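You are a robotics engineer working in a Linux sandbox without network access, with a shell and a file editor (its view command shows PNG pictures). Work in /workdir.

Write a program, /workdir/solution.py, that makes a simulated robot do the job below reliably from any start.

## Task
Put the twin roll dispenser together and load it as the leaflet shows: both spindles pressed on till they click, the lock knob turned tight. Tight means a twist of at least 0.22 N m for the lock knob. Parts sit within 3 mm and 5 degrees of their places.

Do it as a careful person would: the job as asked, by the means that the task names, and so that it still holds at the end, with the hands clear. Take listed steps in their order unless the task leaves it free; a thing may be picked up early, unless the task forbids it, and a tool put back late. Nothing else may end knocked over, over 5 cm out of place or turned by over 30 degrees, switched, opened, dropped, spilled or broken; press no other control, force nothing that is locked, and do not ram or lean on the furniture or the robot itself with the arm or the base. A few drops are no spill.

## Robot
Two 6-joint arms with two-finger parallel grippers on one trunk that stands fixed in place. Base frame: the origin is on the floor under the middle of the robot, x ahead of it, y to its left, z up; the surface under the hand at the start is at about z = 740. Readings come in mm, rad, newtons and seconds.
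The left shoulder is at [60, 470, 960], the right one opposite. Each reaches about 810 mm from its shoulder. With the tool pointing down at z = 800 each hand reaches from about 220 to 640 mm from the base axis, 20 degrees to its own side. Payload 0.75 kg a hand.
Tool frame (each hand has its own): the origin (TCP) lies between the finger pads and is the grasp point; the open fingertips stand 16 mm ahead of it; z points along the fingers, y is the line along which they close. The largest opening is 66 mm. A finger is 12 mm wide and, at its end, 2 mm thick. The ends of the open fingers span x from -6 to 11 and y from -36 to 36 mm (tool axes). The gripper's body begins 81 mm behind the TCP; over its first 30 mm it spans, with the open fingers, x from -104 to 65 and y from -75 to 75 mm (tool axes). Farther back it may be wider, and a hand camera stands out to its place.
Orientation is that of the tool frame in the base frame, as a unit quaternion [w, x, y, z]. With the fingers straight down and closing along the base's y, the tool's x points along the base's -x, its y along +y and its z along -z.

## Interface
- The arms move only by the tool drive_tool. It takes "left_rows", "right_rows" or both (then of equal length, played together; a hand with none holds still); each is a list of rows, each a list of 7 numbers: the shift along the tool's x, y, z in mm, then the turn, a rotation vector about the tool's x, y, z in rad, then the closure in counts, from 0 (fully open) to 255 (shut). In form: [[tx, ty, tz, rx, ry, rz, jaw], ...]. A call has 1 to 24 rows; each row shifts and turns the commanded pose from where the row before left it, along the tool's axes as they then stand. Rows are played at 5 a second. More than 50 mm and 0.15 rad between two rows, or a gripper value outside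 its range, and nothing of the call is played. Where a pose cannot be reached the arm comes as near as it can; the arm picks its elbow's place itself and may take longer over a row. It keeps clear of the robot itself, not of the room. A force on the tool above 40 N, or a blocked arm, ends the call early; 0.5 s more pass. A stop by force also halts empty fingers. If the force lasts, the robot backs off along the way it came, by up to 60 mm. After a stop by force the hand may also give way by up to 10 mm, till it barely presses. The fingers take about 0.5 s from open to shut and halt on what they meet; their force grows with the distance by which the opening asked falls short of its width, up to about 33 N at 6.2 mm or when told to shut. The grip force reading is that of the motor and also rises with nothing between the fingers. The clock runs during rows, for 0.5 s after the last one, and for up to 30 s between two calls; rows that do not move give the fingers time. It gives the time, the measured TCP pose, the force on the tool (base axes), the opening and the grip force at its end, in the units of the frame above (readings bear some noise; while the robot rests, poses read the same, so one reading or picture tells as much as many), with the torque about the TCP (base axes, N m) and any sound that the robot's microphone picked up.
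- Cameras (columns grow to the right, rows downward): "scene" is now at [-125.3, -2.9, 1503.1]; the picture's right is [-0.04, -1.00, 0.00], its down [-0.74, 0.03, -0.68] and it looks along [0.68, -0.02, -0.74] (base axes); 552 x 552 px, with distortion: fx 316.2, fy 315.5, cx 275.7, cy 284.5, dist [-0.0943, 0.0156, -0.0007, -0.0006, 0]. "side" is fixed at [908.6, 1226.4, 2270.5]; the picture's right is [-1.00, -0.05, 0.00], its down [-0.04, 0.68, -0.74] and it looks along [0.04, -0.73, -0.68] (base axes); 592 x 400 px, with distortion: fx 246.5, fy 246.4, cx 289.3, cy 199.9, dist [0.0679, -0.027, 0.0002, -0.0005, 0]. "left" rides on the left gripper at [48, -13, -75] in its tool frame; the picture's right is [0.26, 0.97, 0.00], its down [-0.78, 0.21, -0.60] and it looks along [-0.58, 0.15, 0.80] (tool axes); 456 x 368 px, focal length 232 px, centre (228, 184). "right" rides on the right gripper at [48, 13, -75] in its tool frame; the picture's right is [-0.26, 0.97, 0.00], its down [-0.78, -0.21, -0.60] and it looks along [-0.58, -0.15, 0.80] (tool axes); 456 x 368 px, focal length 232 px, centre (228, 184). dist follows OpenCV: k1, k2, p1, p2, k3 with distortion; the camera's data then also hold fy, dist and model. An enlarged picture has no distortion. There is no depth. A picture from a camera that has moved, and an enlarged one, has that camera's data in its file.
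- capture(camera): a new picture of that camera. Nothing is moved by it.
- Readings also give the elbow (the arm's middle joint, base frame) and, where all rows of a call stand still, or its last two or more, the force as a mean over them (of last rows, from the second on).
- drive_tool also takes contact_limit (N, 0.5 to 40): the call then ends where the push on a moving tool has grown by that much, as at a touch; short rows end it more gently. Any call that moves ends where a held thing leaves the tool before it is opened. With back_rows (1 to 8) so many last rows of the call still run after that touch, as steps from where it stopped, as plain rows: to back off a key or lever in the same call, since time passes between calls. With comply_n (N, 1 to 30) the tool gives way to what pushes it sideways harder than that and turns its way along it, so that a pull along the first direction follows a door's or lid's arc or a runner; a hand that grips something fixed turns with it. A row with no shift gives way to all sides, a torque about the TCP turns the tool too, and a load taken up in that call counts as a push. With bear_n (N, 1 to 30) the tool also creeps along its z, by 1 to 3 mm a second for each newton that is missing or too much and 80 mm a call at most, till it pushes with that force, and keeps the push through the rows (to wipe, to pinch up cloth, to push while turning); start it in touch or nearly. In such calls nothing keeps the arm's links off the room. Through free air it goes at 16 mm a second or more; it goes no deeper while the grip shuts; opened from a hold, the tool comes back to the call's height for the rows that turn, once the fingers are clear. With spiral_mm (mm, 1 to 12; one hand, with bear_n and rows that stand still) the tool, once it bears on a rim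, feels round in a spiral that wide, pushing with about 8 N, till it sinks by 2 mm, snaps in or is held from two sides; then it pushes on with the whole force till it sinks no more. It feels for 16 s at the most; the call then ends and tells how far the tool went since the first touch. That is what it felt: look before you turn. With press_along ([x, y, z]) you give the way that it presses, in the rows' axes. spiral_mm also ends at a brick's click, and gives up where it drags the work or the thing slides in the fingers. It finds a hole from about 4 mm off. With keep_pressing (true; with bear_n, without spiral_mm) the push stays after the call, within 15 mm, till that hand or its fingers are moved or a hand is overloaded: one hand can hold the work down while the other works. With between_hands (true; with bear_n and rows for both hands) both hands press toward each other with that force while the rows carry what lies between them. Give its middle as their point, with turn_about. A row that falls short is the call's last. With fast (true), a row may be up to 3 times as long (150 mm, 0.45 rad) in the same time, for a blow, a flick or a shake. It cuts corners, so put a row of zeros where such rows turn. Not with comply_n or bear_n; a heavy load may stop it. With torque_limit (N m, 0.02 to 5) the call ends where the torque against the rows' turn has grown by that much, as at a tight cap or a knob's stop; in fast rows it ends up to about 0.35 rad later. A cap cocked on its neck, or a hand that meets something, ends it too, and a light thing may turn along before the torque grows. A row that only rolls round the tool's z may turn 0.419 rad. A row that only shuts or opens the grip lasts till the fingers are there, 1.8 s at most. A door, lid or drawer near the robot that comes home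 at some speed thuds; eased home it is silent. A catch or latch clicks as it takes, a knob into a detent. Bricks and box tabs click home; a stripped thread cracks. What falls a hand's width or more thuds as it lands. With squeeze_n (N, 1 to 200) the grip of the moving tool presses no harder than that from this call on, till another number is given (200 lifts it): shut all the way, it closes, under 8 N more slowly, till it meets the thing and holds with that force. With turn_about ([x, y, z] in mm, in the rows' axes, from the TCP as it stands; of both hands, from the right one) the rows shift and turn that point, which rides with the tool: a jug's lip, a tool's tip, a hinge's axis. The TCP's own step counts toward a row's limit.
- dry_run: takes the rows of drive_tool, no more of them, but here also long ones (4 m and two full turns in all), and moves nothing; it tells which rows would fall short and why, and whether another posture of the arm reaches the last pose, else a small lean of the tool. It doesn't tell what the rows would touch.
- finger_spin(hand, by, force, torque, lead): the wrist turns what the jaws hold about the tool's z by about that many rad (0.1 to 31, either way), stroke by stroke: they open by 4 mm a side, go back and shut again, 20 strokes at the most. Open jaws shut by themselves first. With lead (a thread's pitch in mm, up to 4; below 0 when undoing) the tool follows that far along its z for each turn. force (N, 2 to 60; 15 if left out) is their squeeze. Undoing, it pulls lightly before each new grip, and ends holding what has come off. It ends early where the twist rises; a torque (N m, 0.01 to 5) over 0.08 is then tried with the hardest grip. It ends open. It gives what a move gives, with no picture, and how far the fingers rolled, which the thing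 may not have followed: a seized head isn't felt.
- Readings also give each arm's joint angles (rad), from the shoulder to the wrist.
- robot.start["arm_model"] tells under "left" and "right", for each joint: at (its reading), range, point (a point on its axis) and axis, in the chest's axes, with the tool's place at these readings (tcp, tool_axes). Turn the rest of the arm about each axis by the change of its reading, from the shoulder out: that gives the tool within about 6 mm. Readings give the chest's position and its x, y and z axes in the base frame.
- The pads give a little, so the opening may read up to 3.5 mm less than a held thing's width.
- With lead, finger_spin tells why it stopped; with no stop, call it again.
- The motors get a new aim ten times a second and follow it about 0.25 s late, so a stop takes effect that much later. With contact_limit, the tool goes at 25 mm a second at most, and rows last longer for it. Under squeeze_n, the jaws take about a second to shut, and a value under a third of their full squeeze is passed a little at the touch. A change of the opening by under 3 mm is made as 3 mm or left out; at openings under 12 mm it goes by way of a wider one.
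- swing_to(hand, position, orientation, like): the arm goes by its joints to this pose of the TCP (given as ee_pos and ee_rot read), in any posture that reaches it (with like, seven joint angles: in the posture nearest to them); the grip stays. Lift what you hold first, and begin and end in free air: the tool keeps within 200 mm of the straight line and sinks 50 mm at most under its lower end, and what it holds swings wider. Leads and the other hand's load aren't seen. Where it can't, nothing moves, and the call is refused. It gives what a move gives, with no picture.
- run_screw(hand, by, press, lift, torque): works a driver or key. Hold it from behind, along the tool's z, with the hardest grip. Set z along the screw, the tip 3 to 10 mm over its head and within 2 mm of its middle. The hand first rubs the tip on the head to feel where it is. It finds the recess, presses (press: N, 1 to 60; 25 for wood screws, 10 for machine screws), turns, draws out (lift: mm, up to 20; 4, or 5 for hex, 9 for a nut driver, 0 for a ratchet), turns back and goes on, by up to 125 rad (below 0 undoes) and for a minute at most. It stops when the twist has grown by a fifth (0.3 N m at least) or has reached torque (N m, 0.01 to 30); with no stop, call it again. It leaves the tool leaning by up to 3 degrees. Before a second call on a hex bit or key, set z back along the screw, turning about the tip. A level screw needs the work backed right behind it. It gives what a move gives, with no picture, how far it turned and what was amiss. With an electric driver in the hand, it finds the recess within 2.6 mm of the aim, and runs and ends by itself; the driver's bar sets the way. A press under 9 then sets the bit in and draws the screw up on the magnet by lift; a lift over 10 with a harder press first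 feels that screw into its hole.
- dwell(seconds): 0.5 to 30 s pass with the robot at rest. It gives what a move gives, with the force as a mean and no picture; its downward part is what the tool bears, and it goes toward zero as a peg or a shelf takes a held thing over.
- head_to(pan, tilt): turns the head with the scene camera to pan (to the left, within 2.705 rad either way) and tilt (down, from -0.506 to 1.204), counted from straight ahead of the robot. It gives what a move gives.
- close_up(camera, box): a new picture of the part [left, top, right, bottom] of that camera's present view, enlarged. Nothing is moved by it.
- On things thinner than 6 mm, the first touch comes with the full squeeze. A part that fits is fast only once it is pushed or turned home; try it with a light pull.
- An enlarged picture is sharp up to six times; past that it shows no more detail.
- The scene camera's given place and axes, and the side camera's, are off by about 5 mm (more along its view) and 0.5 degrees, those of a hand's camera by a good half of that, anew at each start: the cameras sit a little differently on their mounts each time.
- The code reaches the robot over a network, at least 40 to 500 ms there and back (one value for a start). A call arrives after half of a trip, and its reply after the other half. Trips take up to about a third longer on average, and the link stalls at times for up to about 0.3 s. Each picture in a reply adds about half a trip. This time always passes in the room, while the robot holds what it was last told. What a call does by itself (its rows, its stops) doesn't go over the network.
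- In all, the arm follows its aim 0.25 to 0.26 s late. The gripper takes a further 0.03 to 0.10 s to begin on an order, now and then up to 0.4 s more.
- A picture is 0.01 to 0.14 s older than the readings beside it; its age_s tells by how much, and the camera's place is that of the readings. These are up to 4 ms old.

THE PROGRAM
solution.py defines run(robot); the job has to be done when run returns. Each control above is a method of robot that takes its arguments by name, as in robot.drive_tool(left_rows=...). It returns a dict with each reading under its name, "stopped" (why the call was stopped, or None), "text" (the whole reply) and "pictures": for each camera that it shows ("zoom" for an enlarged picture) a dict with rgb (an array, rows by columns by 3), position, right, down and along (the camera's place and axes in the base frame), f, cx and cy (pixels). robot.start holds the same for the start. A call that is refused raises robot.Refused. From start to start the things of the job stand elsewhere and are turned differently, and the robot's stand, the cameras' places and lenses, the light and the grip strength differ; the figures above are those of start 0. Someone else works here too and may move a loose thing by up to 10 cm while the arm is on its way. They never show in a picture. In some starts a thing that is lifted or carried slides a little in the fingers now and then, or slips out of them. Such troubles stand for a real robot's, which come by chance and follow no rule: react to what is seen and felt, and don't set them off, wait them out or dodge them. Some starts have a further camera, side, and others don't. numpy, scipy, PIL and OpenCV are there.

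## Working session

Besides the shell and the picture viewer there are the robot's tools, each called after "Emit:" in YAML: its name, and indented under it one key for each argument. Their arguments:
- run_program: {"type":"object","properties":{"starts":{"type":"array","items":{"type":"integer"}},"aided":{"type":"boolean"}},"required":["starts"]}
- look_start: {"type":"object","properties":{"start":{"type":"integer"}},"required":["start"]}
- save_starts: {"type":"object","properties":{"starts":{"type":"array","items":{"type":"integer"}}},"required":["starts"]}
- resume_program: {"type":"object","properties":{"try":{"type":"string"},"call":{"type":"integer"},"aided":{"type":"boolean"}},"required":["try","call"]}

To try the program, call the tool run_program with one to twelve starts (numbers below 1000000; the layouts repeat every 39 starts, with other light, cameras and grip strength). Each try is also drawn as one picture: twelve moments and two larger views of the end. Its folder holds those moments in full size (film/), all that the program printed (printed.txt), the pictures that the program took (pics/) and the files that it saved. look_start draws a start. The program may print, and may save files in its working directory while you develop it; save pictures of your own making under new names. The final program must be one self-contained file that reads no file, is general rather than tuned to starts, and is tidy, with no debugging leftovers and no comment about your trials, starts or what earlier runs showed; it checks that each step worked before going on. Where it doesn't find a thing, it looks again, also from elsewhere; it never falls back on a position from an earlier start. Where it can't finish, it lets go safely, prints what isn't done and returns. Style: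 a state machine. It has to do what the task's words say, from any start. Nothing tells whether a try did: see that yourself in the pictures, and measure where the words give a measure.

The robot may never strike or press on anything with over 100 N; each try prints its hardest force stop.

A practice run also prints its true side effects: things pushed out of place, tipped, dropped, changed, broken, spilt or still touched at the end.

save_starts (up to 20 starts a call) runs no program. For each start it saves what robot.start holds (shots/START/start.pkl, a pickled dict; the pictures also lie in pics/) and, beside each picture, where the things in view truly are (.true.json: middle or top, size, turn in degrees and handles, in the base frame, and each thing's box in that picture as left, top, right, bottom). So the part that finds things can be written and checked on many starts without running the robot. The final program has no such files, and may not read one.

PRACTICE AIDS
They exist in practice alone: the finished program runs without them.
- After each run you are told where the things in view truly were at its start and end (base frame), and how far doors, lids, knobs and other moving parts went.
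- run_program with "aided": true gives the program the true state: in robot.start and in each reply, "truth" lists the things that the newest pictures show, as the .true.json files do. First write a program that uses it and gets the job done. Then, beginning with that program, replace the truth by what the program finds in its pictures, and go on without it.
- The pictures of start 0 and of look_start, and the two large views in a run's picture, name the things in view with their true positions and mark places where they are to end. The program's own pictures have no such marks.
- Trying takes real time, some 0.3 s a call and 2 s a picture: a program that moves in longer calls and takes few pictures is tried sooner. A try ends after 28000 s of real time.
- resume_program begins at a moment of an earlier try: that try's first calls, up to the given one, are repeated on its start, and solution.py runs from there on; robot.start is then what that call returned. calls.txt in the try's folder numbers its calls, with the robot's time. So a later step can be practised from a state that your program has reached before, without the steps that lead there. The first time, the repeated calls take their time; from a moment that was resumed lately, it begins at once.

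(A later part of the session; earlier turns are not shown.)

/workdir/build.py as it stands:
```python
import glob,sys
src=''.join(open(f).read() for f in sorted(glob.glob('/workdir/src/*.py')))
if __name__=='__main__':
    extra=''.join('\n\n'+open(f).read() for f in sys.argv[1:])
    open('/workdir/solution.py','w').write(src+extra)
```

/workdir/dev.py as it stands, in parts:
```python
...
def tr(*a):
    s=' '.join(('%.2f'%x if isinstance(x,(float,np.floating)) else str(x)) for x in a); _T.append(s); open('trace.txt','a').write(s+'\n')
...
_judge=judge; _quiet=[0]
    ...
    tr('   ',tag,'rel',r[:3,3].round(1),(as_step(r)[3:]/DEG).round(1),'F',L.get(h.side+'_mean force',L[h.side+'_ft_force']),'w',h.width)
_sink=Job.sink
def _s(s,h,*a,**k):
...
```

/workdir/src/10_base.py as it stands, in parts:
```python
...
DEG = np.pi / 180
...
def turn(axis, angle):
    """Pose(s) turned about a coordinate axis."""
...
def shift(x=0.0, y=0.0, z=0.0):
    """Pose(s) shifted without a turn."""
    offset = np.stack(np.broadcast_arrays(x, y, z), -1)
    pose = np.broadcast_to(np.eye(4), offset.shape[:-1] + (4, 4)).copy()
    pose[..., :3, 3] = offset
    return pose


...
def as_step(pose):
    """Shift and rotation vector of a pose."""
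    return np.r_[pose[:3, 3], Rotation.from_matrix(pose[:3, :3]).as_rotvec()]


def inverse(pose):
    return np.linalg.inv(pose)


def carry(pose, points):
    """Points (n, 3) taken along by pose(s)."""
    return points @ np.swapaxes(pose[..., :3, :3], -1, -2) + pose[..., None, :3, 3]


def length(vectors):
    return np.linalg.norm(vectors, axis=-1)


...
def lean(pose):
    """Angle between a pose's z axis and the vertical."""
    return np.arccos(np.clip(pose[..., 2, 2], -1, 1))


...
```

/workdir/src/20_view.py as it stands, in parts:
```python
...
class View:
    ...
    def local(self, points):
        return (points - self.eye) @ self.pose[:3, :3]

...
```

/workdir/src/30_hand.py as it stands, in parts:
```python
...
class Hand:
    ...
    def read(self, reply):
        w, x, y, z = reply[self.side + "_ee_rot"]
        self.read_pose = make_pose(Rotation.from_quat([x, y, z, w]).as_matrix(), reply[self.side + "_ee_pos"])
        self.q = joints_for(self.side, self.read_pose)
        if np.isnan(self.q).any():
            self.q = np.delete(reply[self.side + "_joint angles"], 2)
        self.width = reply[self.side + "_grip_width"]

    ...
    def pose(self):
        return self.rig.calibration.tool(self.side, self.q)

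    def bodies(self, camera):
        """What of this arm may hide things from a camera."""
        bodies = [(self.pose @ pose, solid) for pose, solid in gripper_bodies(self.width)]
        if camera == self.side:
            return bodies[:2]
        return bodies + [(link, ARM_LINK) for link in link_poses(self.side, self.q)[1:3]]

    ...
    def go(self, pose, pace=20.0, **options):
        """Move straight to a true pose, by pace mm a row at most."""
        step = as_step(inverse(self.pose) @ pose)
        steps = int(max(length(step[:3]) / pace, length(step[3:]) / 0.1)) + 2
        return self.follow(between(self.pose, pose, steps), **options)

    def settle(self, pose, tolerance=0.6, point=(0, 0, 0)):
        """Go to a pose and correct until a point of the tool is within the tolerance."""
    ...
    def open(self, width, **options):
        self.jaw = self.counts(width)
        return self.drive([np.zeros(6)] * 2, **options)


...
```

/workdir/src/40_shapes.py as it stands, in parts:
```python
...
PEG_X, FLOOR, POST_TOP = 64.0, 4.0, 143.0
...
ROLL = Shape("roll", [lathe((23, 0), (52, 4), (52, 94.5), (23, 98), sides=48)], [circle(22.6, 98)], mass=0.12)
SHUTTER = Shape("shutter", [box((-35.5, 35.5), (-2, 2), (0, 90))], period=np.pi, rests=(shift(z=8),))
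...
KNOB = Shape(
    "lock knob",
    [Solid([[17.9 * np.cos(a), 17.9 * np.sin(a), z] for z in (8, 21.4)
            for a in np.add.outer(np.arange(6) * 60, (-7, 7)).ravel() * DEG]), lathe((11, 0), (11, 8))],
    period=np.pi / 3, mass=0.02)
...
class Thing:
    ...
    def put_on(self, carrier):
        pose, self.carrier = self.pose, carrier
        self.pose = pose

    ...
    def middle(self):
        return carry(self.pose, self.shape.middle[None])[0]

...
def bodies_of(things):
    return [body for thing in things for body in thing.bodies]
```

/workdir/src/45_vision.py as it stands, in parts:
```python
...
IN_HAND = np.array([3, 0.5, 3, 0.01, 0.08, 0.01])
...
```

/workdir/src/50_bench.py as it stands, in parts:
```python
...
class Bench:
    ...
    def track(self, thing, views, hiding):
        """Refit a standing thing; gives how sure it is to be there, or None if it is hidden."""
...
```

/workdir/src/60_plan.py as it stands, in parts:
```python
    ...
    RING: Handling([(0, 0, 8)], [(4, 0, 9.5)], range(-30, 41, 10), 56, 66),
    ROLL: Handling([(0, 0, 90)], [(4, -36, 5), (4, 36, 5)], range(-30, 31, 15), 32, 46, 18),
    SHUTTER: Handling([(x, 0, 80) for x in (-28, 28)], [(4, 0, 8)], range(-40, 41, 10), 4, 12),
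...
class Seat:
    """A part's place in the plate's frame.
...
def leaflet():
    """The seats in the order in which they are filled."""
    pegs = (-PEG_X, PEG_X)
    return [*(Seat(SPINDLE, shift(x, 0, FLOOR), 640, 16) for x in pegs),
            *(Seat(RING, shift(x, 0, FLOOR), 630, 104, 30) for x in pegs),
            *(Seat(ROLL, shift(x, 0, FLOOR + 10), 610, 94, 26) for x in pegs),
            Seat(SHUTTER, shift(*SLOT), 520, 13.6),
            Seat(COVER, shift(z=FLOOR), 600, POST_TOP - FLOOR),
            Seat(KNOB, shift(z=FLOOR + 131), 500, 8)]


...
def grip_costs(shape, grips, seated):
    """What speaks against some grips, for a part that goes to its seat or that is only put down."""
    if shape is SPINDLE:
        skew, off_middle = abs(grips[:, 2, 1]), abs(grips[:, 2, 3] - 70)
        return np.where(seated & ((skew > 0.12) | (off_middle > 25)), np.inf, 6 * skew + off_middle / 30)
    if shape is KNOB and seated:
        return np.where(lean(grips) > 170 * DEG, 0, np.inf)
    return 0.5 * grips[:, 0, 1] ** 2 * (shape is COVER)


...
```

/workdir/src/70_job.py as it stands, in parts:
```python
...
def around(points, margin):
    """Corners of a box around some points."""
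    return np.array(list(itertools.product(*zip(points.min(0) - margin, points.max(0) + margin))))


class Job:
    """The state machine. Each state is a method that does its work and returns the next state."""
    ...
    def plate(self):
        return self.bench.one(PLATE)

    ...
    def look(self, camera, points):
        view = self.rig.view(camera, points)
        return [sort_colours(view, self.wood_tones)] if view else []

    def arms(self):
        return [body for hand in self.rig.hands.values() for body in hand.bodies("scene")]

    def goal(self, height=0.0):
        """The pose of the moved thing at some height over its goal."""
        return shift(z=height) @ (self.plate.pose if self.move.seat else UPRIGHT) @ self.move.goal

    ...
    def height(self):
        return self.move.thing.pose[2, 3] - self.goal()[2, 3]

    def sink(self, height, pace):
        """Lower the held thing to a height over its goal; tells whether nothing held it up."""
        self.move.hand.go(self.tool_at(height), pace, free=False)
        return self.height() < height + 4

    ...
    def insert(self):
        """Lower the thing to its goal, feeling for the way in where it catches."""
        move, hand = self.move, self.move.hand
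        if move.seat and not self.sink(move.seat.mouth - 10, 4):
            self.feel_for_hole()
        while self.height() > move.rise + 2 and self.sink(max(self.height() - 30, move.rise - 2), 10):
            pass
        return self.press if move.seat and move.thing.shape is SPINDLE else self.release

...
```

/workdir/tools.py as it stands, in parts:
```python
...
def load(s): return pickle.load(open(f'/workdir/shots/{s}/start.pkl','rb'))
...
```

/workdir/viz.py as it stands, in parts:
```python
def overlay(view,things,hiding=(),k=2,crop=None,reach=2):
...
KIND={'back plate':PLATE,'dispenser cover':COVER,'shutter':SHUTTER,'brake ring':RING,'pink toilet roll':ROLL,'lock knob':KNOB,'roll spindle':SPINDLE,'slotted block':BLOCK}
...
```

View /workdir/tmp/a.png

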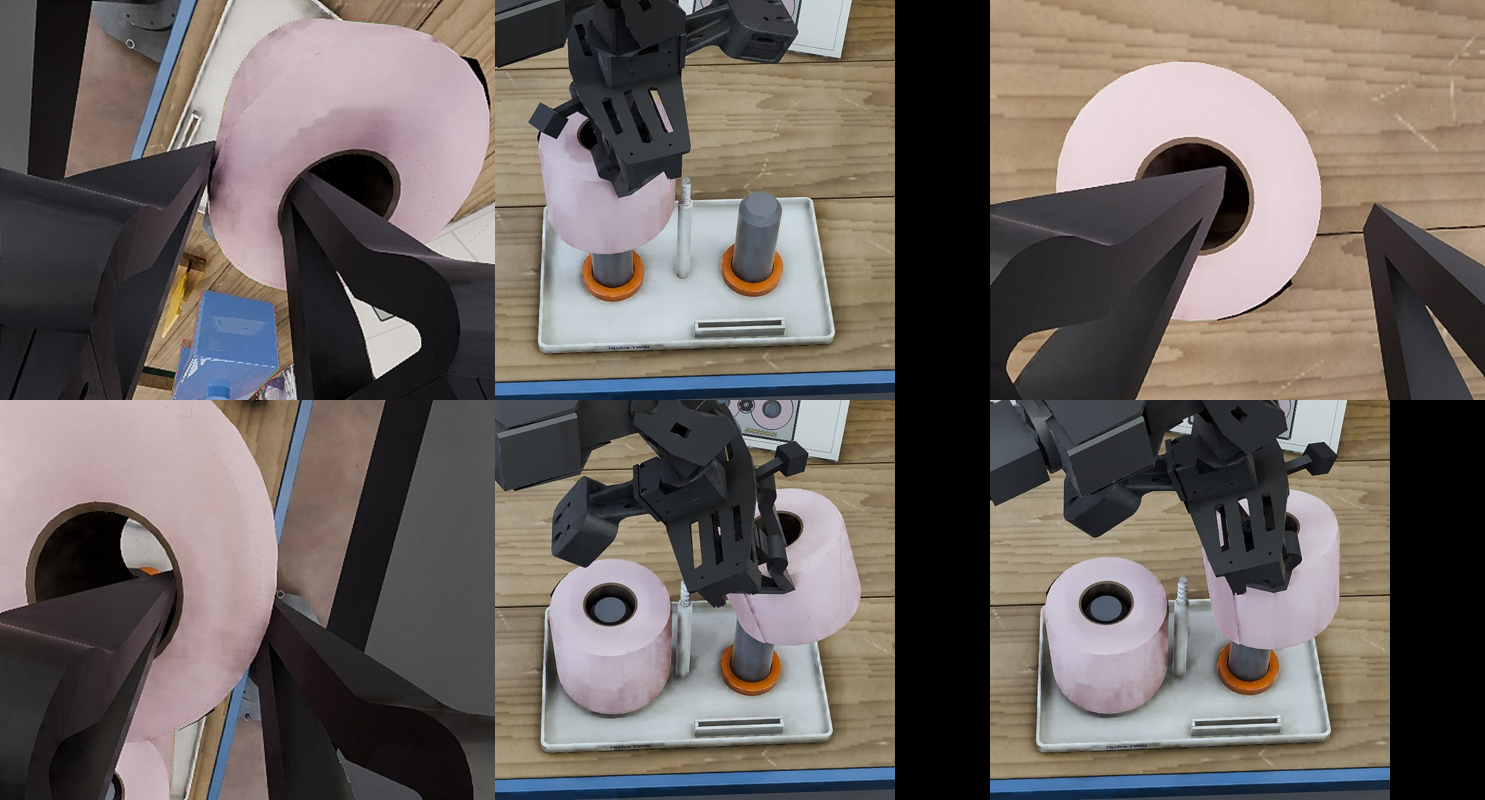

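```bash
cd /workdir && ls runs/020_start12/pics | head -8; python3 -c "
import json,glob
f=sorted(glob.glob('shots/12/pics/*scene*.true.json'))[0]
d=json.load(open(f)); d=d if isinstance(d,list) else d.get('things',d)
for t in d:
    if 'roll' in t['name'] or 'plate' in t['name']: print(t)
"; cat runs/020_start12/pics/$(ls runs/020_start12/pics | grep json | head -1) | head -c 600
```

```text
261_zoom.json
261_zoom.png
264_zoom.json
264_zoom.png
271_zoom.json
271_zoom.png
272_zoom.json
272_zoom.png
{'name': 'back plate', 'centre': [494.0, -78.0, 811.0], 'size': [256.0, 152.0, 143.0], 'yaw': -89.0, 'tilt': 0, 'foot_top_z': [740.0, 883.0], 'box': [251, 241, 333, 293]}
{'name': 'pink toilet roll', 'centre': [447.0, 161.0, 789.0], 'size': [104.0, 104.0, 98.0], 'yaw': 165.0, 'tilt': 0, 'foot_top_z': [740.0, 838.0], 'box': [193, 254, 232, 299]}
{'name': 'pink toilet roll', 'centre': [401.0, 340.0, 789.0], 'size': [104.0, 104.0, 98.0], 'yaw': 94.0, 'tilt': 0, 'foot_top_z': [740.0, 838.0], 'box': [129, 267, 173, 314]}
{'name': 'roll spindle', 'centre': [332.0, -136.0, 758.0], 'size': [36.0, 36.0, 104.0], 'yaw': 168.0, 'tilt': 90, 'foot_top_z': [740.0, 776.0], 'box': [306, 293, 322, 329]}
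{'name': 'roll spindle', 'centre': [582.0, 329.0, 758.0], 'size': [36.0, 36.0, 104.0], 'yaw': -162.0, 'tilt': 90, 'foot_top_z': [740.0, 776.0], 'box': [164, 249, 177, 266]}
{"position": [-129.3, -3.2, 1497.2], "right": [-0.0412, -0.9992, 0.0], "down": [-0.783, 0.0323, -0.6211], "along": [0.6206, -0.0256, -0.7837], "f": 857.9, "cx": 836.5, "cy": 291.0, "age_s": 0.025}
```

```bash
cd /workdir && cat > hook.py <<'E'
def near(job,thing):
    T=[t for t in job.rig.robot.truth if KIND.get(t['name']) is thing.shape]
    return min(T,key=lambda t:length(np.array(t['centre'])-thing.middle))
def EXP(job):
    m=job.move; h=m.hand; th=m.thing
    for sq,d in [(6,0),(12,0),(30,0),(6,10),(12,10),(30,10),(12,-8)]:
        job.bench.track(th, job.look(h.side, around(th.points, 15)), h.bodies(h.side))
        t0=np.array(near(job,th)['centre'])-th.middle
        pick=shift(z=-d)@th.pose@m.grip; rest=th.pose
        h.go(pick,10); h.settle(pick,1.0); F=job.rig.robot.last['left_mean force']; h.open(0,squeeze_n=sq); w0=h.width
        th.put_on(h); h.load=.12; L0=th.local
        h.go(shift(z=70)@pick,10)
        pts=around(th.points,8); V=job.look(h.side,pts)+job.look('scene',pts); t=near(job,th)
        tr(sq,d,'F',F[2],'w',w0,h.width,'true',t['tilt'],(np.array(t['centre'])-t0-th.middle)@h.pose[:3,:3])
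        for vs in (V,V[:1],V[1:]):
            th.local=L0
            s=_judge(th,vs,job.arms(),np.array([3,5,3,.15,.15,.01]),frame=h.pose,reaches=(12,8,4,2,1.5))
            tr('      ',len(vs),vs[0].camera,s or 0,'lean %.1f'%(lean(th.pose)/DEG),as_step(th.local@inverse(L0))[3:]/DEG,(th.middle-carry(h.pose@L0,ROLL.middle[None])[0])@h.pose[:3,:3])
        for v in V: cv2.imwrite('e_%d_%d_%s.jpg'%(sq,d,v.camera),overlay(v,[th],job.arms(),2)[...,::-1])
        h.go(shift(z=1)@pick,10,free=False); h.open(46); th.put_on(None); th.pose=rest; h.load=0
        h.go(shift(z=60)@pick,10)
E
./rs 20 224 grip
```

```text
/workdir/runs/020_start12/snap_224_grip.pkl grip
```

Emit:
resume_program:
  try: "020_start12"
  call: 224
  aided: true

```text
start 12: the program ran to its end; ended at 474 s after 72 calls; force stops 0; side effects: none; picture: runs/021_start12/film.png
truly, at the start (base frame, mm): back plate middle [494.0, -78.0, 811.0], turned -89.0 degrees; dispenser cover middle [511.0, -462.0, 805.0], turned -79.0 degrees; shutter middle [364.0, -320.0, 793.0], turned -88.0 degrees; brake ring middle [288.0, 151.0, 745.0], turned -76.0 degrees; pink toilet roll middle [447.0, 161.0, 789.0], turned 165.0 degrees; brake ring middle [338.0, -5.0, 745.0], turned 23.0 degrees; pink toilet roll middle [401.0, 340.0, 789.0], turned 94.0 degrees; lock knob middle [287.0, -318.0, 751.0], turned -95.0 degrees; roll spindle middle [332.0, -136.0, 758.0], turned 168.0 degrees; roll spindle middle [582.0, 329.0, 758.0], turned -162.0 degrees; slotted block middle [364.0, -320.0, 754.0], turned -88.0 degrees
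truly, at the end (base frame, mm): back plate middle [343.0, -47.0, 811.0], turned -90.0 degrees; dispenser cover middle [511.0, -462.0, 805.0], turned -79.0 degrees; shutter middle [364.0, -320.0, 793.0], turned -88.0 degrees; brake ring middle [343.0, 16.0, 749.0], turned -15.0 degrees; pink toilet roll middle [448.0, 160.0, 789.0], turned 163.0 degrees; brake ring middle [343.0, -110.0, 749.0], turned -7.0 degrees; pink toilet roll middle [401.0, 340.0, 789.0], turned 94.0 degrees; lock knob middle [287.0, -318.0, 751.0], turned -95.0 degrees; roll spindle middle [343.0, -110.0, 796.0], turned -107.0 degrees; roll spindle middle [343.0, 16.0, 796.0], turned -180.0 degrees; dispenser leaflet middle [758.0, -55.0, 873.0], turned -105.0 degrees
end 296 calls 474s sim 109s real seated 4
```

```bash
cd /workdir && grep -v "fit roll" runs/021_start12/trace.txt | cut -c1-200
```

```text
6 0 F 2.43 w 30.10 28.50 true 0 [-0.26  0.68 -0.01]
       2 left 0.68 lean 2.0 [-1.97  0.04 -0.02] [-0.07  0.16 -1.05]
       1 left 0.77 lean 0.9 [-0.77  0.11 -0.  ] [0.08 1.27 2.14]
       1 scene 0.81 lean 2.6 [-2.38 -1.08 -0.02] [-4.38  4.9   5.16]
12 0 F 2.40 w 28.50 27.20 true 0 [-0.46 -0.9  -0.34]
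       2 left 0.59 lean 2.5 [-2.7   0.59 -0.01] [ 0.77 -0.25 -1.23]
       1 left 0.71 lean 0.8 [-0.86  0.22  0.  ] [1.05 1.22 2.72]
       1 scene 0.62 lean 4.7 [-4.98 -1.47 -0.08] [-5.25  3.9   3.75]
30 0 F 1.95 w 25.60 25.60 true 0 [ 0.15  0.68 -0.56]
       2 left 0.54 lean 3.3 [-3.43  0.94 -0.04] [ 0.45  0.22 -1.54]
       1 left 0.69 lean 0.4 [-0.43  0.37  0.  ] [0.88 2.37 2.34]
       1 scene 0.54 lean 7.4 [-7.46 -1.34 -0.21] [-4.61  1.44 -0.59]
6 10 F 2.26 w 31.00 29.80 true 1 [-2.47 -1.5  -0.95]
       2 left 0.80 lean 2.2 [-2.39 -0.21 -0.02] [-1.68 -0.98 -1.71]
       1 left 0.90 lean 2.2 [-2.38 -0.08 -0.02] [-1.47 -0.73 -1.28]
       1 scene 0.88 lean 4.1 [-4.15 -1.63 -0.05] [-3.59  0.36  0.82]
12 10 F 2.07 w 29.40 28.20 true 2 [-2.05 -0.93 -1.27]
       2 left 0.69 lean 3.8 [-3.81 -0.04 -0.05] [-1.57 -0.09 -2.69]
       1 left 0.85 lean 4.0 [-3.98  0.79 -0.05] [-0.94  0.25 -3.12]
       1 scene 0.78 lean 5.9 [-5.75 -1.45 -0.11] [-4.66  2.28  0.63]
30 10 F 2.26 w 26.20 26.20 true 2 [-0.99  0.46 -1.57]
       2 left 0.58 lean 4.7 [-4.64  0.78 -0.08] [-1.09  0.41 -3.22]
       1 left 0.81 lean 1.2 [-1.13  0.38 -0.  ] [-0.81  2.7  -4.12]
       1 scene 0.55 lean 11.2 [-10.97  -2.42  -0.49] [-5.49 -0.31 -3.37]
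12 -8 F 1.50 w 29.10 27.20 true 0 [ 0.1  -0.07  0.31]
       2 left 0.59 lean 2.7 [-2.62  0.87 -0.03] [ 0.59 -0.24 -1.28]
       1 left 0.66 lean 2.4 [-0.38  2.37  0.02] [-0.76  1.5  10.82]
       1 scene 0.69 lean 3.5 [-3.35 -1.21 -0.04] [-6.    6.22  6.56]
end 296 calls 474s sim 109s real seated 4
```

```bash
cd /workdir && python3 - <<'E'
p='dev.py'; s=open(p).read()
s=s.replace("_sink=Job.sink",'''def near(job,thing):
    T=[t for t in job.rig.robot.truth or [] if KIND.get(t['name']) is thing.shape]
    return min(T,key=lambda t:length(np.array(t['centre'])-thing.middle)) if T else None
def tru(job,tag,save=True):
    m=job.move; V=job.look('scene',around(np.vstack([m.thing.points,job.plate.points]),8)); t=near(job,m.thing); p=near(job,job.plate)
    if save: cv2.imwrite('e_%s.jpg'%tag,overlay(V[0],job.bench.things,job.arms(),2)[...,::-1])
    if t and p: tr('    true',tag,(np.array(t['centre'])-p['centre'])-(carry(job.goal(),m.thing.shape.middle[None])[0]-job.plate.middle),'tilt',t['tilt'],'yaw',t['yaw'],'plate',p['centre'],p['yaw'],p['tilt'])
_sink=Job.sink''')
open(p,'w').write(s)
E
cat > hook.py <<'E'
def EXP(job):
    m=job.move; h=m.hand; th=m.thing
    tru(job,'a')
    for z in (84,74,64,54,44,30,20):
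        job.sink(z,5); tru(job,z)
E
./rs 20 233 insert
```

```text
/workdir/runs/020_start12/snap_233_insert.pkl insert
```

Emit:
resume_program:
  try: "020_start12"
  call: 233
  aided: true

```text
start 12: the program ran to its end; ended at 392 s after 15 calls; force stops 0; side effects: dp roll0 is still touched; dp roll0 does not stay where it was left; picture: runs/022_start12/film.png
truly, at the start (base frame, mm): back plate middle [494.0, -78.0, 811.0], turned -89.0 degrees; dispenser cover middle [511.0, -462.0, 805.0], turned -79.0 degrees; shutter middle [364.0, -320.0, 793.0], turned -88.0 degrees; brake ring middle [288.0, 151.0, 745.0], turned -76.0 degrees; pink toilet roll middle [447.0, 161.0, 789.0], turned 165.0 degrees; brake ring middle [338.0, -5.0, 745.0], turned 23.0 degrees; pink toilet roll middle [401.0, 340.0, 789.0], turned 94.0 degrees; lock knob middle [287.0, -318.0, 751.0], turned -95.0 degrees; roll spindle middle [332.0, -136.0, 758.0], turned 168.0 degrees; roll spindle middle [582.0, 329.0, 758.0], turned -162.0 degrees; slotted block middle [364.0, -320.0, 754.0], turned -88.0 degrees
truly, at the end (base frame, mm): back plate middle [342.0, -47.0, 811.0], turned -90.0 degrees; dispenser cover middle [511.0, -462.0, 805.0], turned -79.0 degrees; shutter middle [364.0, -320.0, 793.0], turned -88.0 degrees; brake ring middle [341.0, 16.0, 749.0], turned -15.0 degrees; pink toilet roll middle [346.0, 17.0, 832.0], turned 135.0 degrees; brake ring middle [343.0, -110.0, 749.0], turned -7.0 degrees; pink toilet roll middle [401.0, 340.0, 789.0], turned 94.0 degrees; lock knob middle [287.0, -318.0, 751.0], turned -95.0 degrees; roll spindle middle [342.0, -110.0, 796.0], turned -106.0 degrees; roll spindle middle [341.0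, 16.0, 796.0], turned -179.0 degrees; slotted block middle [364.0, -320.0, 754.0], turned -88.0 degrees; dispenser leaflet middle [758.0, -55.0, 873.0], turned -105.0 degrees
end 248 calls 392s sim 34s real seated 4
```

```bash
cd /workdir && grep -v "fit roll" runs/022_start12/trace.txt | cut -c1-200
```

```text
    true a [ -1.91   0.   101.5 ] tilt 1 yaw 136.00 plate [343.0, -47.0, 811.0] -90.00 0
    sink 84 True rel [ 1.2 -0.6 85.7] [-0.1 -0.3 -0.1] F [1.51, -1.76, 2.67] w 26.20
    true 84 [ 1.09 -1.   87.5 ] tilt 3 yaw 134.00 plate [342.0, -47.0, 811.0] -90.00 0
    sink 74 False rel [ 1.2 -5.3 78.2] [-0.5 -0.7 -0.4] F [1.61, -4.58, 8.23] w 27.20
    true 74 [ 0.09 -3.   83.5 ] tilt 6 yaw 134.00 plate [342.0, -47.0, 811.0] -90.00 0
    sink 64 False rel [ 2.5 -6.9 68.1] [-0.9 -1.  -0.9] F [2.23, -7.21, 9.38] w 28.20
    true 64 [ 0.09 -4.   74.5 ] tilt 8 yaw 132.00 plate [342.0, -47.0, 811.0] -90.00 0
    sink 54 False rel [ 2.3 -5.1 59.2] [-1.  -1.2 -0.8] F [2.57, -5.86, 9.3] w 28.50
    true 54 [ 0.09 -3.   64.5 ] tilt 7 yaw 133.00 plate [342.0, -47.0, 811.0] -90.00 0
    sink 44 False rel [ 3.7 -1.8 50.8] [-0.6 -1.  -0.2] F [-1.12, 1.58, 6.88] w 27.80
    true 44 [ 2.09 -1.   55.5 ] tilt 4 yaw 134.00 plate [342.0, -47.0, 811.0] -90.00 0
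    sink 30 False rel [ 5.1  0.8 36.7] [-0.8 -0.8  0.3] F [1.04, -0.98, 7.58] w 26.90
    true 30 [ 3.09  0.   39.5 ] tilt 3 yaw 135.00 plate [342.0, -47.0, 811.0] -90.00 0
    sink 20 False rel [ 6.   0.9 26.3] [-0.8 -0.9  0.4] F [2.24, -1.04, 6.04] w 26.90
    true 20 [ 4.09  0.   29.5 ] tilt 2 yaw 135.00 plate [342.0, -47.0, 811.0] -90.00 0
end 248 calls 392s sim 34s real seated 4
```

```bash
cd /workdir && cat simplan.py sp.sh && python3 - <<'E'
import json,glob,numpy as np
from collections import defaultdict
D=defaultdict(list)
for s in range(39):
    f=sorted(glob.glob('shots/%d/pics/*scene*.true.json'%s))[0]
    d=json.load(open(f)); d=d if isinstance(d,list) else d.get('things',d)
    for t in d:
        c=np.array(t['centre'][:2]); D[t['name']].append((np.hypot(*(c-[60,470])),np.hypot(*(c-[60,-470]))))
for k in ['pink toilet roll','shutter','lock knob','dispenser cover','back plate','brake ring','roll spindle']:
    a=np.array(D[k]); print(k,len(a),'nearest',np.sort(a.min(1)).round()[[0,len(a)//2,-6,-5,-4,-3,-2,-1]],'left share %.2f'%(a[:,0]<a[:,1]).mean())
E
```

```text
import build,sys,time,tools; exec(build.src)
exec(open('viz.py').read())
np.set_printoptions(precision=2,suppress=True,linewidth=200)
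class FakeRobot:
    Refused=Exception
    def __init__(s,k): s.start=tools.load(k)
def setup(k):
    J=Job(FakeRobot(k)); tr=tools.truth(k); B=J.bench; B.things=from_truth(tr)
    P=Relief.places(); near=min(t.points[:,0].min() for t in B.things)-15
    B.top=(P[...,0]>near)&(abs(P[...,1])<720)
    for t in tr:
        if 'leaflet' in t['name']:
            s=t['size']; B.ground=Relief(B.ground,[(shift(*t['centre'][:2],TABLE)@turn(Z,t['yaw']*DEG),box((-s[0]/2,s[0]/2),(-s[1]/2,s[1]/2),(0,t['foot_top_z'][1]-TABLE)))],3).heights
    B.bare=B.top&(B.ground<=TABLE)
    for h in J.rig.hands.values(): h.q=PARKED.copy()
    return J
def play(k):
    J=setup(k); out=[]; t0=time.time()
    for n in range(20):
        try:
            if J.choose() is None: break
        except Trouble as e: out.append('FAIL '+str(e)); break
        m=J.move; t=m.thing; tool=J.goal()@m.grip
        ab={PLATE:'P',SPINDLE:'s',RING:'r',ROLL:'R',SHUTTER:'Sh',COVER:'C',KNOB:'k'}[t.shape]
        d='%s%s'%(ab,'<' if m.hand.side=='left' else '>')+('%.0f'%m.cost if m.cost>2.5 else '')
        if m.rise>18: d+='^'
        if not m.seat: d='['+d+' %d,%d'%tuple(m.goal[:2,3])+(' %d°'%(wrap(heading(m.goal)-heading(t.pose))/DEG) if t.shape is PLATE else '')+']'
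        out.append(d); t.put_on(J.plate if m.seat else None); t.pose=J.goal()
        if m.seat: m.seat.part=t
    print(k,'%.0fs'%(time.time()-t0),' '.join(out),flush=True)
if __name__=='__main__':
    for k in (map(int,sys.argv[1:]) if len(sys.argv)>1 else range(39)): play(k)
export OMP_NUM_THREADS=1 OPENBLAS_NUM_THREADS=1; cd /workdir
(python3 simplan.py $(seq 0 19) > tmp/p1.txt 2>&1 &  python3 simplan.py $(seq 20 38) > tmp/p2.txt 2>&1; wait); cut -c1-230 tmp/p1.txt tmp/p2.txt
pink toilet roll 78 nearest [319. 536. 653. 667. 675. 679. 685. 700.] left share 0.99
shutter 39 nearest [281. 360. 436. 458. 462. 467. 470. 528.] left share 0.00
lock knob 39 nearest [212. 337. 487. 548. 553. 572. 589. 617.] left share 0.05
dispenser cover 39 nearest [372. 512. 555. 560. 563. 567. 568. 595.] left share 0.00
back plate 39 nearest [429. 602. 649. 651. 661. 669. 669. 685.] left share 0.15
brake ring 78 nearest [225. 409. 576. 593. 614. 621. 644. 670.] left share 0.94
roll spindle 78 nearest [281. 481. 646. 666. 681. 707. 716. 735.] left share 0.73
```

```bash
cd /workdir && python3 - <<'E'
p='src/60_plan.py'; s=open(p).read()
s=s.replace("range(-30, 31, 15), 32, 46, 18)","range(-30, 31, 15), 30, 46, 8)")
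s=s.replace('''    if shape is KNOB and seated:
        return np.where(lean(grips) > 170 * DEG, 0, np.inf)
''','''    if shape in (ROLL, KNOB):
        return np.where(lean(grips) > 174 * DEG, 0, np.inf if seated else 1)
''')
s=s.replace("Seat(ROLL, shift(x, 0, FLOOR + 10), 610, 94, 26)","Seat(ROLL, shift(x, 0, FLOOR + 10), 585, 94, 26)")
open(p,'w').write(s)
p='src/70_job.py'; s=open(p).read()
s=s.replace('''        while self.height() > move.rise + 2 and self.sink(max(self.height() - 30, move.rise - 2), 10):
            pass
''','''        floor = move.rise + 6 if move.rise else -2
        while (height := self.height()) > floor + 3:
            self.sink(max(height - 12, floor), 6)
            if self.height() > height - 2:
                break
''')
open(p,'w').write(s)
E
cat > hook.py <<'E'
def STOP(job,name): return name=='insert' and job.move.thing.shape is SHUTTER
E
./rs 20 243 choose
```

```text
/workdir/runs/020_start12/snap_243_choose.pkl choose
```

Emit:
resume_program:
  try: "020_start12"
  call: 243
  aided: true

```text
start 12: the program ran to its end; ended at 418 s after 13 calls; force stops 0; side effects: dp roll1 is still touched; picture: runs/023_start12/film.png
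truly, at the start (base frame, mm): back plate middle [494.0, -78.0, 811.0], turned -89.0 degrees; dispenser cover middle [511.0, -462.0, 805.0], turned -79.0 degrees; shutter middle [364.0, -320.0, 793.0], turned -88.0 degrees; brake ring middle [288.0, 151.0, 745.0], turned -76.0 degrees; pink toilet roll middle [447.0, 161.0, 789.0], turned 165.0 degrees; brake ring middle [338.0, -5.0, 745.0], turned 23.0 degrees; pink toilet roll middle [401.0, 340.0, 789.0], turned 94.0 degrees; lock knob middle [287.0, -318.0, 751.0], turned -95.0 degrees; roll spindle middle [332.0, -136.0, 758.0], turned 168.0 degrees; roll spindle middle [582.0, 329.0, 758.0], turned -162.0 degrees; slotted block middle [364.0, -320.0, 754.0], turned -88.0 degrees
truly, at the end (base frame, mm): back plate middle [341.0, -47.0, 811.0], turned -90.0 degrees; dispenser cover middle [511.0, -462.0, 805.0], turned -79.0 degrees; shutter middle [364.0, -320.0, 793.0], turned -88.0 degrees; pink toilet roll middle [344.0, 16.0, 803.0], turned 123.0 degrees; brake ring middle [343.0, -110.0, 749.0], turned -7.0 degrees; pink toilet roll middle [484.0, -66.0, 800.0], turned -151.0 degrees; lock knob middle [287.0, -318.0, 751.0], turned -95.0 degrees; roll spindle middle [342.0, -110.0, 796.0], turned -106.0 degrees; roll spindle middle [341.0, 16.0, 796.0], turned -179.0 degrees; slotted block middle [364.0, -320.0, 754.0], turned -88.0 degrees; dispenser leaflet middle [758.0, -55.0, 873.0], turned -105.0 degrees
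TROUBLE the left arm does not reach
end 256 calls 418s sim 25s real seated 5
```

```bash
cd /workdir && cat runs/023_start12/trace.txt | cut -c1-200
```

```text
243 392s choose
243 392s approach roll left spot [495. -45.] cost 6.3 pitch 29->29 rise 0
   fit roll ['l'] 0.78 [ 0.09 -1.56  0.  ] [0. 0. 0.]
246 399s grip
    w 34.90
252 409s transport
254 418s align
   fit roll ['l', 's'] 0.68 [  0.96 -10.62  -5.15] [-12.66  -2.14  -0.46]
TROUBLE the left arm does not reach
    align rel [-24.   16.9  11.7] [ 4.7 12.6 -1. ] F [-3.75, 2.46, 4.9] w 29.40
256 418s recover
end 256 calls 418s sim 25s real seated 5
```

```bash
cd /workdir && cat > hook.py <<'E'
def EXP(job):
    m=job.move; h=m.hand; th=m.thing; L0=th.local
    pts=around(th.points,30); V=job.look(h.side,pts)+job.look('scene',pts); t=near(job,th); tr('true',t['centre'],t['tilt'],'grip',L0[:3,3],'tool lean',180-lean(h.pose)/DEG)
    hid=job.arms()+bodies_of(o for o in job.bench.things if o is not th)
    for sw in (0,-12,12,-24,24):
        th.local=shift(4,0,5)@turn(Y,sw*DEG)@shift(-4,0,-5)@L0
        s=_judge(th,V,hid,IN_HAND,frame=h.pose)
        tr(sw,s or 0,'lean %.1f'%(lean(th.pose)/DEG),th.middle,'vs tool %.1f'%(180-lean(th.local)/DEG))
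        for v in V: cv2.imwrite('e_%d_%s.jpg'%(sw,v.camera),overlay(v,[th],job.arms(),2)[...,::-1])
    tr('plate',job.plate.middle,near(job,job.plate)['centre'])
E
./rs 23 254 align
```

```text
/workdir/runs/023_start12/snap_254_align.pkl align
```

Emit:
resume_program:
  try: "023_start12"
  call: 254
  aided: true

```text
start 12: the program ran to its end; ended at 418 s after 2 calls; force stops 0; side effects: dp roll1 is still touched; picture: runs/024_start12/film.png
truly, at the start (base frame, mm): back plate middle [494.0, -78.0, 811.0], turned -89.0 degrees; dispenser cover middle [511.0, -462.0, 805.0], turned -79.0 degrees; shutter middle [364.0, -320.0, 793.0], turned -88.0 degrees; brake ring middle [288.0, 151.0, 745.0], turned -76.0 degrees; pink toilet roll middle [447.0, 161.0, 789.0], turned 165.0 degrees; brake ring middle [338.0, -5.0, 745.0], turned 23.0 degrees; pink toilet roll middle [401.0, 340.0, 789.0], turned 94.0 degrees; lock knob middle [287.0, -318.0, 751.0], turned -95.0 degrees; roll spindle middle [332.0, -136.0, 758.0], turned 168.0 degrees; roll spindle middle [582.0, 329.0, 758.0], turned -162.0 degrees; slotted block middle [364.0, -320.0, 754.0], turned -88.0 degrees
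truly, at the end (base frame, mm): back plate middle [341.0, -47.0, 811.0], turned -90.0 degrees; dispenser cover middle [511.0, -462.0, 805.0], turned -79.0 degrees; shutter middle [364.0, -320.0, 793.0], turned -88.0 degrees; pink toilet roll middle [344.0, 16.0, 803.0], turned 123.0 degrees; brake ring middle [343.0, -110.0, 749.0], turned -7.0 degrees; pink toilet roll middle [484.0, -66.0, 800.0], turned -151.0 degrees; lock knob middle [287.0, -318.0, 751.0], turned -95.0 degrees; roll spindle middle [342.0, -110.0, 796.0], turned -106.0 degrees; roll spindle middle [341.0, 16.0, 796.0], turned -179.0 degrees; slotted block middle [364.0, -320.0, 754.0], turned -88.0 degrees; dispenser leaflet middle [758.0, -55.0, 873.0], turned -105.0 degrees
end 256 calls 418s sim 2s real seated 5
```

```bash
cd /workdir && cat runs/024_start12/trace.txt | cut -c1-200
```

```text
true [484.0, -66.0, 800.0] 14 grip [-41.09 -36.    81.82] tool lean 30.61
0 0.70 lean 13.6 [490.66 -63.08 799.11] vs tool 17.1
-12 0.40 lean 6.6 [489.58 -58.49 796.18] vs tool 24.1
12 0.70 lean 13.7 [490.76 -63.1  799.05] vs tool 17.1
-24 0.18 lean 18.8 [485.3  -38.71 805.5 ] vs tool 49.4
24 0.72 lean 14.5 [491.15 -62.83 800.3 ] vs tool 16.1
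plate [343.78 -44.19 811.5 ] [341.0, -47.0, 811.0]
end 256 calls 418s sim 2s real seated 5
```

```bash
cd /workdir && sed -n '/^7[3-9] /p;/^8[0-3] /p;/^11[2-7] /p' runs/019_start12/calls.log | cut -c1-150; sed -n '/^16[2-9] /p;/^17[01] /p;/^18[1-4] /p' runs/019_start12/calls.log | cut -c1-150
```

```text
73 98.9 drive_tool left {} p[483.7, -15.6, 826.5] F[-3.5, 4.3, 2.5] w34.6 g24.0  
74 100.4 drive_tool left {} p[484.4, -16.5, 822.0] F[-4.7, 6.1, 5.4] w34.6 g23.7  
75 101.8 drive_tool left {} p[484.4, -16.7, 821.9] F[1.8, -3.8, 4.0] w34.6 g23.6  
76 103.3 drive_tool left {} p[484.1, -16.5, 821.5] F[1.9, -4.0, 8.0] w34.6 g23.9  
77 104.7 drive_tool left {} p[483.7, -16.5, 821.3] F[2.3, -3.4, 11.1] w34.6 g24.2  
78 106.1 drive_tool left {} p[483.0, -16.2, 821.2] F[3.6, -7.0, 12.9] w34.6 g23.7  
79 107.5 drive_tool left {} p[482.9, -16.4, 821.2] F[-0.3, 1.3, 13.2] w34.6 g23.2  
80 109.0 drive_tool left {} p[483.2, -16.4, 821.0] F[-2.0, 3.5, 16.1] w34.6 g24.6  
81 110.4 drive_tool left {} p[483.7, -15.6, 820.1] F[-3.2, 4.8, 18.7] w34.6 g24.0  ['heard: snap']
82 112.0 drive_tool left {} p[483.5, -15.2, 820.2] F[4.6, -6.7, -4.4] w34.6 g23.7  
83 113.3 drive_tool left {} p[483.5, -15.4, 820.5] F[3.9, -5.6, -4.6] w62.4 g0.1  
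112 167.2 drive_tool right {} p[477.1, -131.4, 807.5] F[-4.9, -2.5, 6.2] w34.6 g23.8  
113 168.6 drive_tool right {} p[477.2, -131.2, 807.3] F[-0.7, -1.0, 10.6] w34.6 g23.6  
114 170.1 drive_tool right {} p[477.3, -131.3, 807.3] F[-0.9, -0.4, 10.9] w34.6 g24.0  
115 171.5 drive_tool right {} p[477.6, -131.0, 807.2] F[-3.1, -0.7, 15.2] w34.6 g24.0  
116 172.9 drive_tool right {} p[477.8, -130.9, 806.3] F[-3.3, -2.7, 19.6] w34.6 g24.2  ['heard: snap']
117 174.4 drive_tool right {} p[477.6, -131.3, 806.2] F[1.4, 0.5, -3.9] w34.6 g23.8  
163 257.1 drive_tool right {} p[496.6, -70.4, 916.4] F[7.0, 5.4, -0.1] w35.8 g0.0  
164 258.6 drive_tool right {} p[496.3, -73.1, 916.8] F[-7.8, -7.4, -1.0] w35.8 g0.1  
165 260.6 drive_tool right {} p[496.0, -74.0, 880.5] F[2.0, 0.9, 2.9] w35.8 g0.0  
166 262.0 drive_tool right {} p[496.5, -73.8, 873.6] F[-0.4, -1.0, 2.3] w35.8 g0.1  
167 263.4 drive_tool right {} p[496.8, -72.5, 875.0] F[-8.6, -7.6, -0.4] w35.8 g0.2  
168 264.9 drive_tool right {} p[496.8, -71.8, 874.6] F[6.8, 6.7, -2.0] w35.8 g0.0  
169 266.3 drive_tool right {} p[496.4, -72.1, 874.3] F[9.2, 8.5, -0.5] w35.8 g0.1  
170 267.7 drive_tool right {'squeeze_n': 200.0} p[495.9, -73.1, 873.9] F[10.5, 8.8, 0.8] w7.0 g23.5  
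171 271.4 drive_tool right {} p[344.1, -44.3, 885.5] F[1.2, 1.0, -1.5] w7.0 g24.2  
181 281.1 drive_tool right {} p[347.5, -44.8, 886.5] F[5.2, 6.7, -4.5] w7.0 g24.0  
182 282.6 drive_tool right {} p[346.4, -44.3, 886.7] F[4.5, 6.4, -5.7] w7.0 g24.0  
183 284.5 drive_tool right {} p[345.7, -42.2, 874.8] F[1.0, 1.1, 5.3] w7.0 g23.7  
184 285.7 drive_tool right {} p[344.9, -42.3, 873.3] F[-0.8, -1.5, 1.0] w35.8 g0.1  
```

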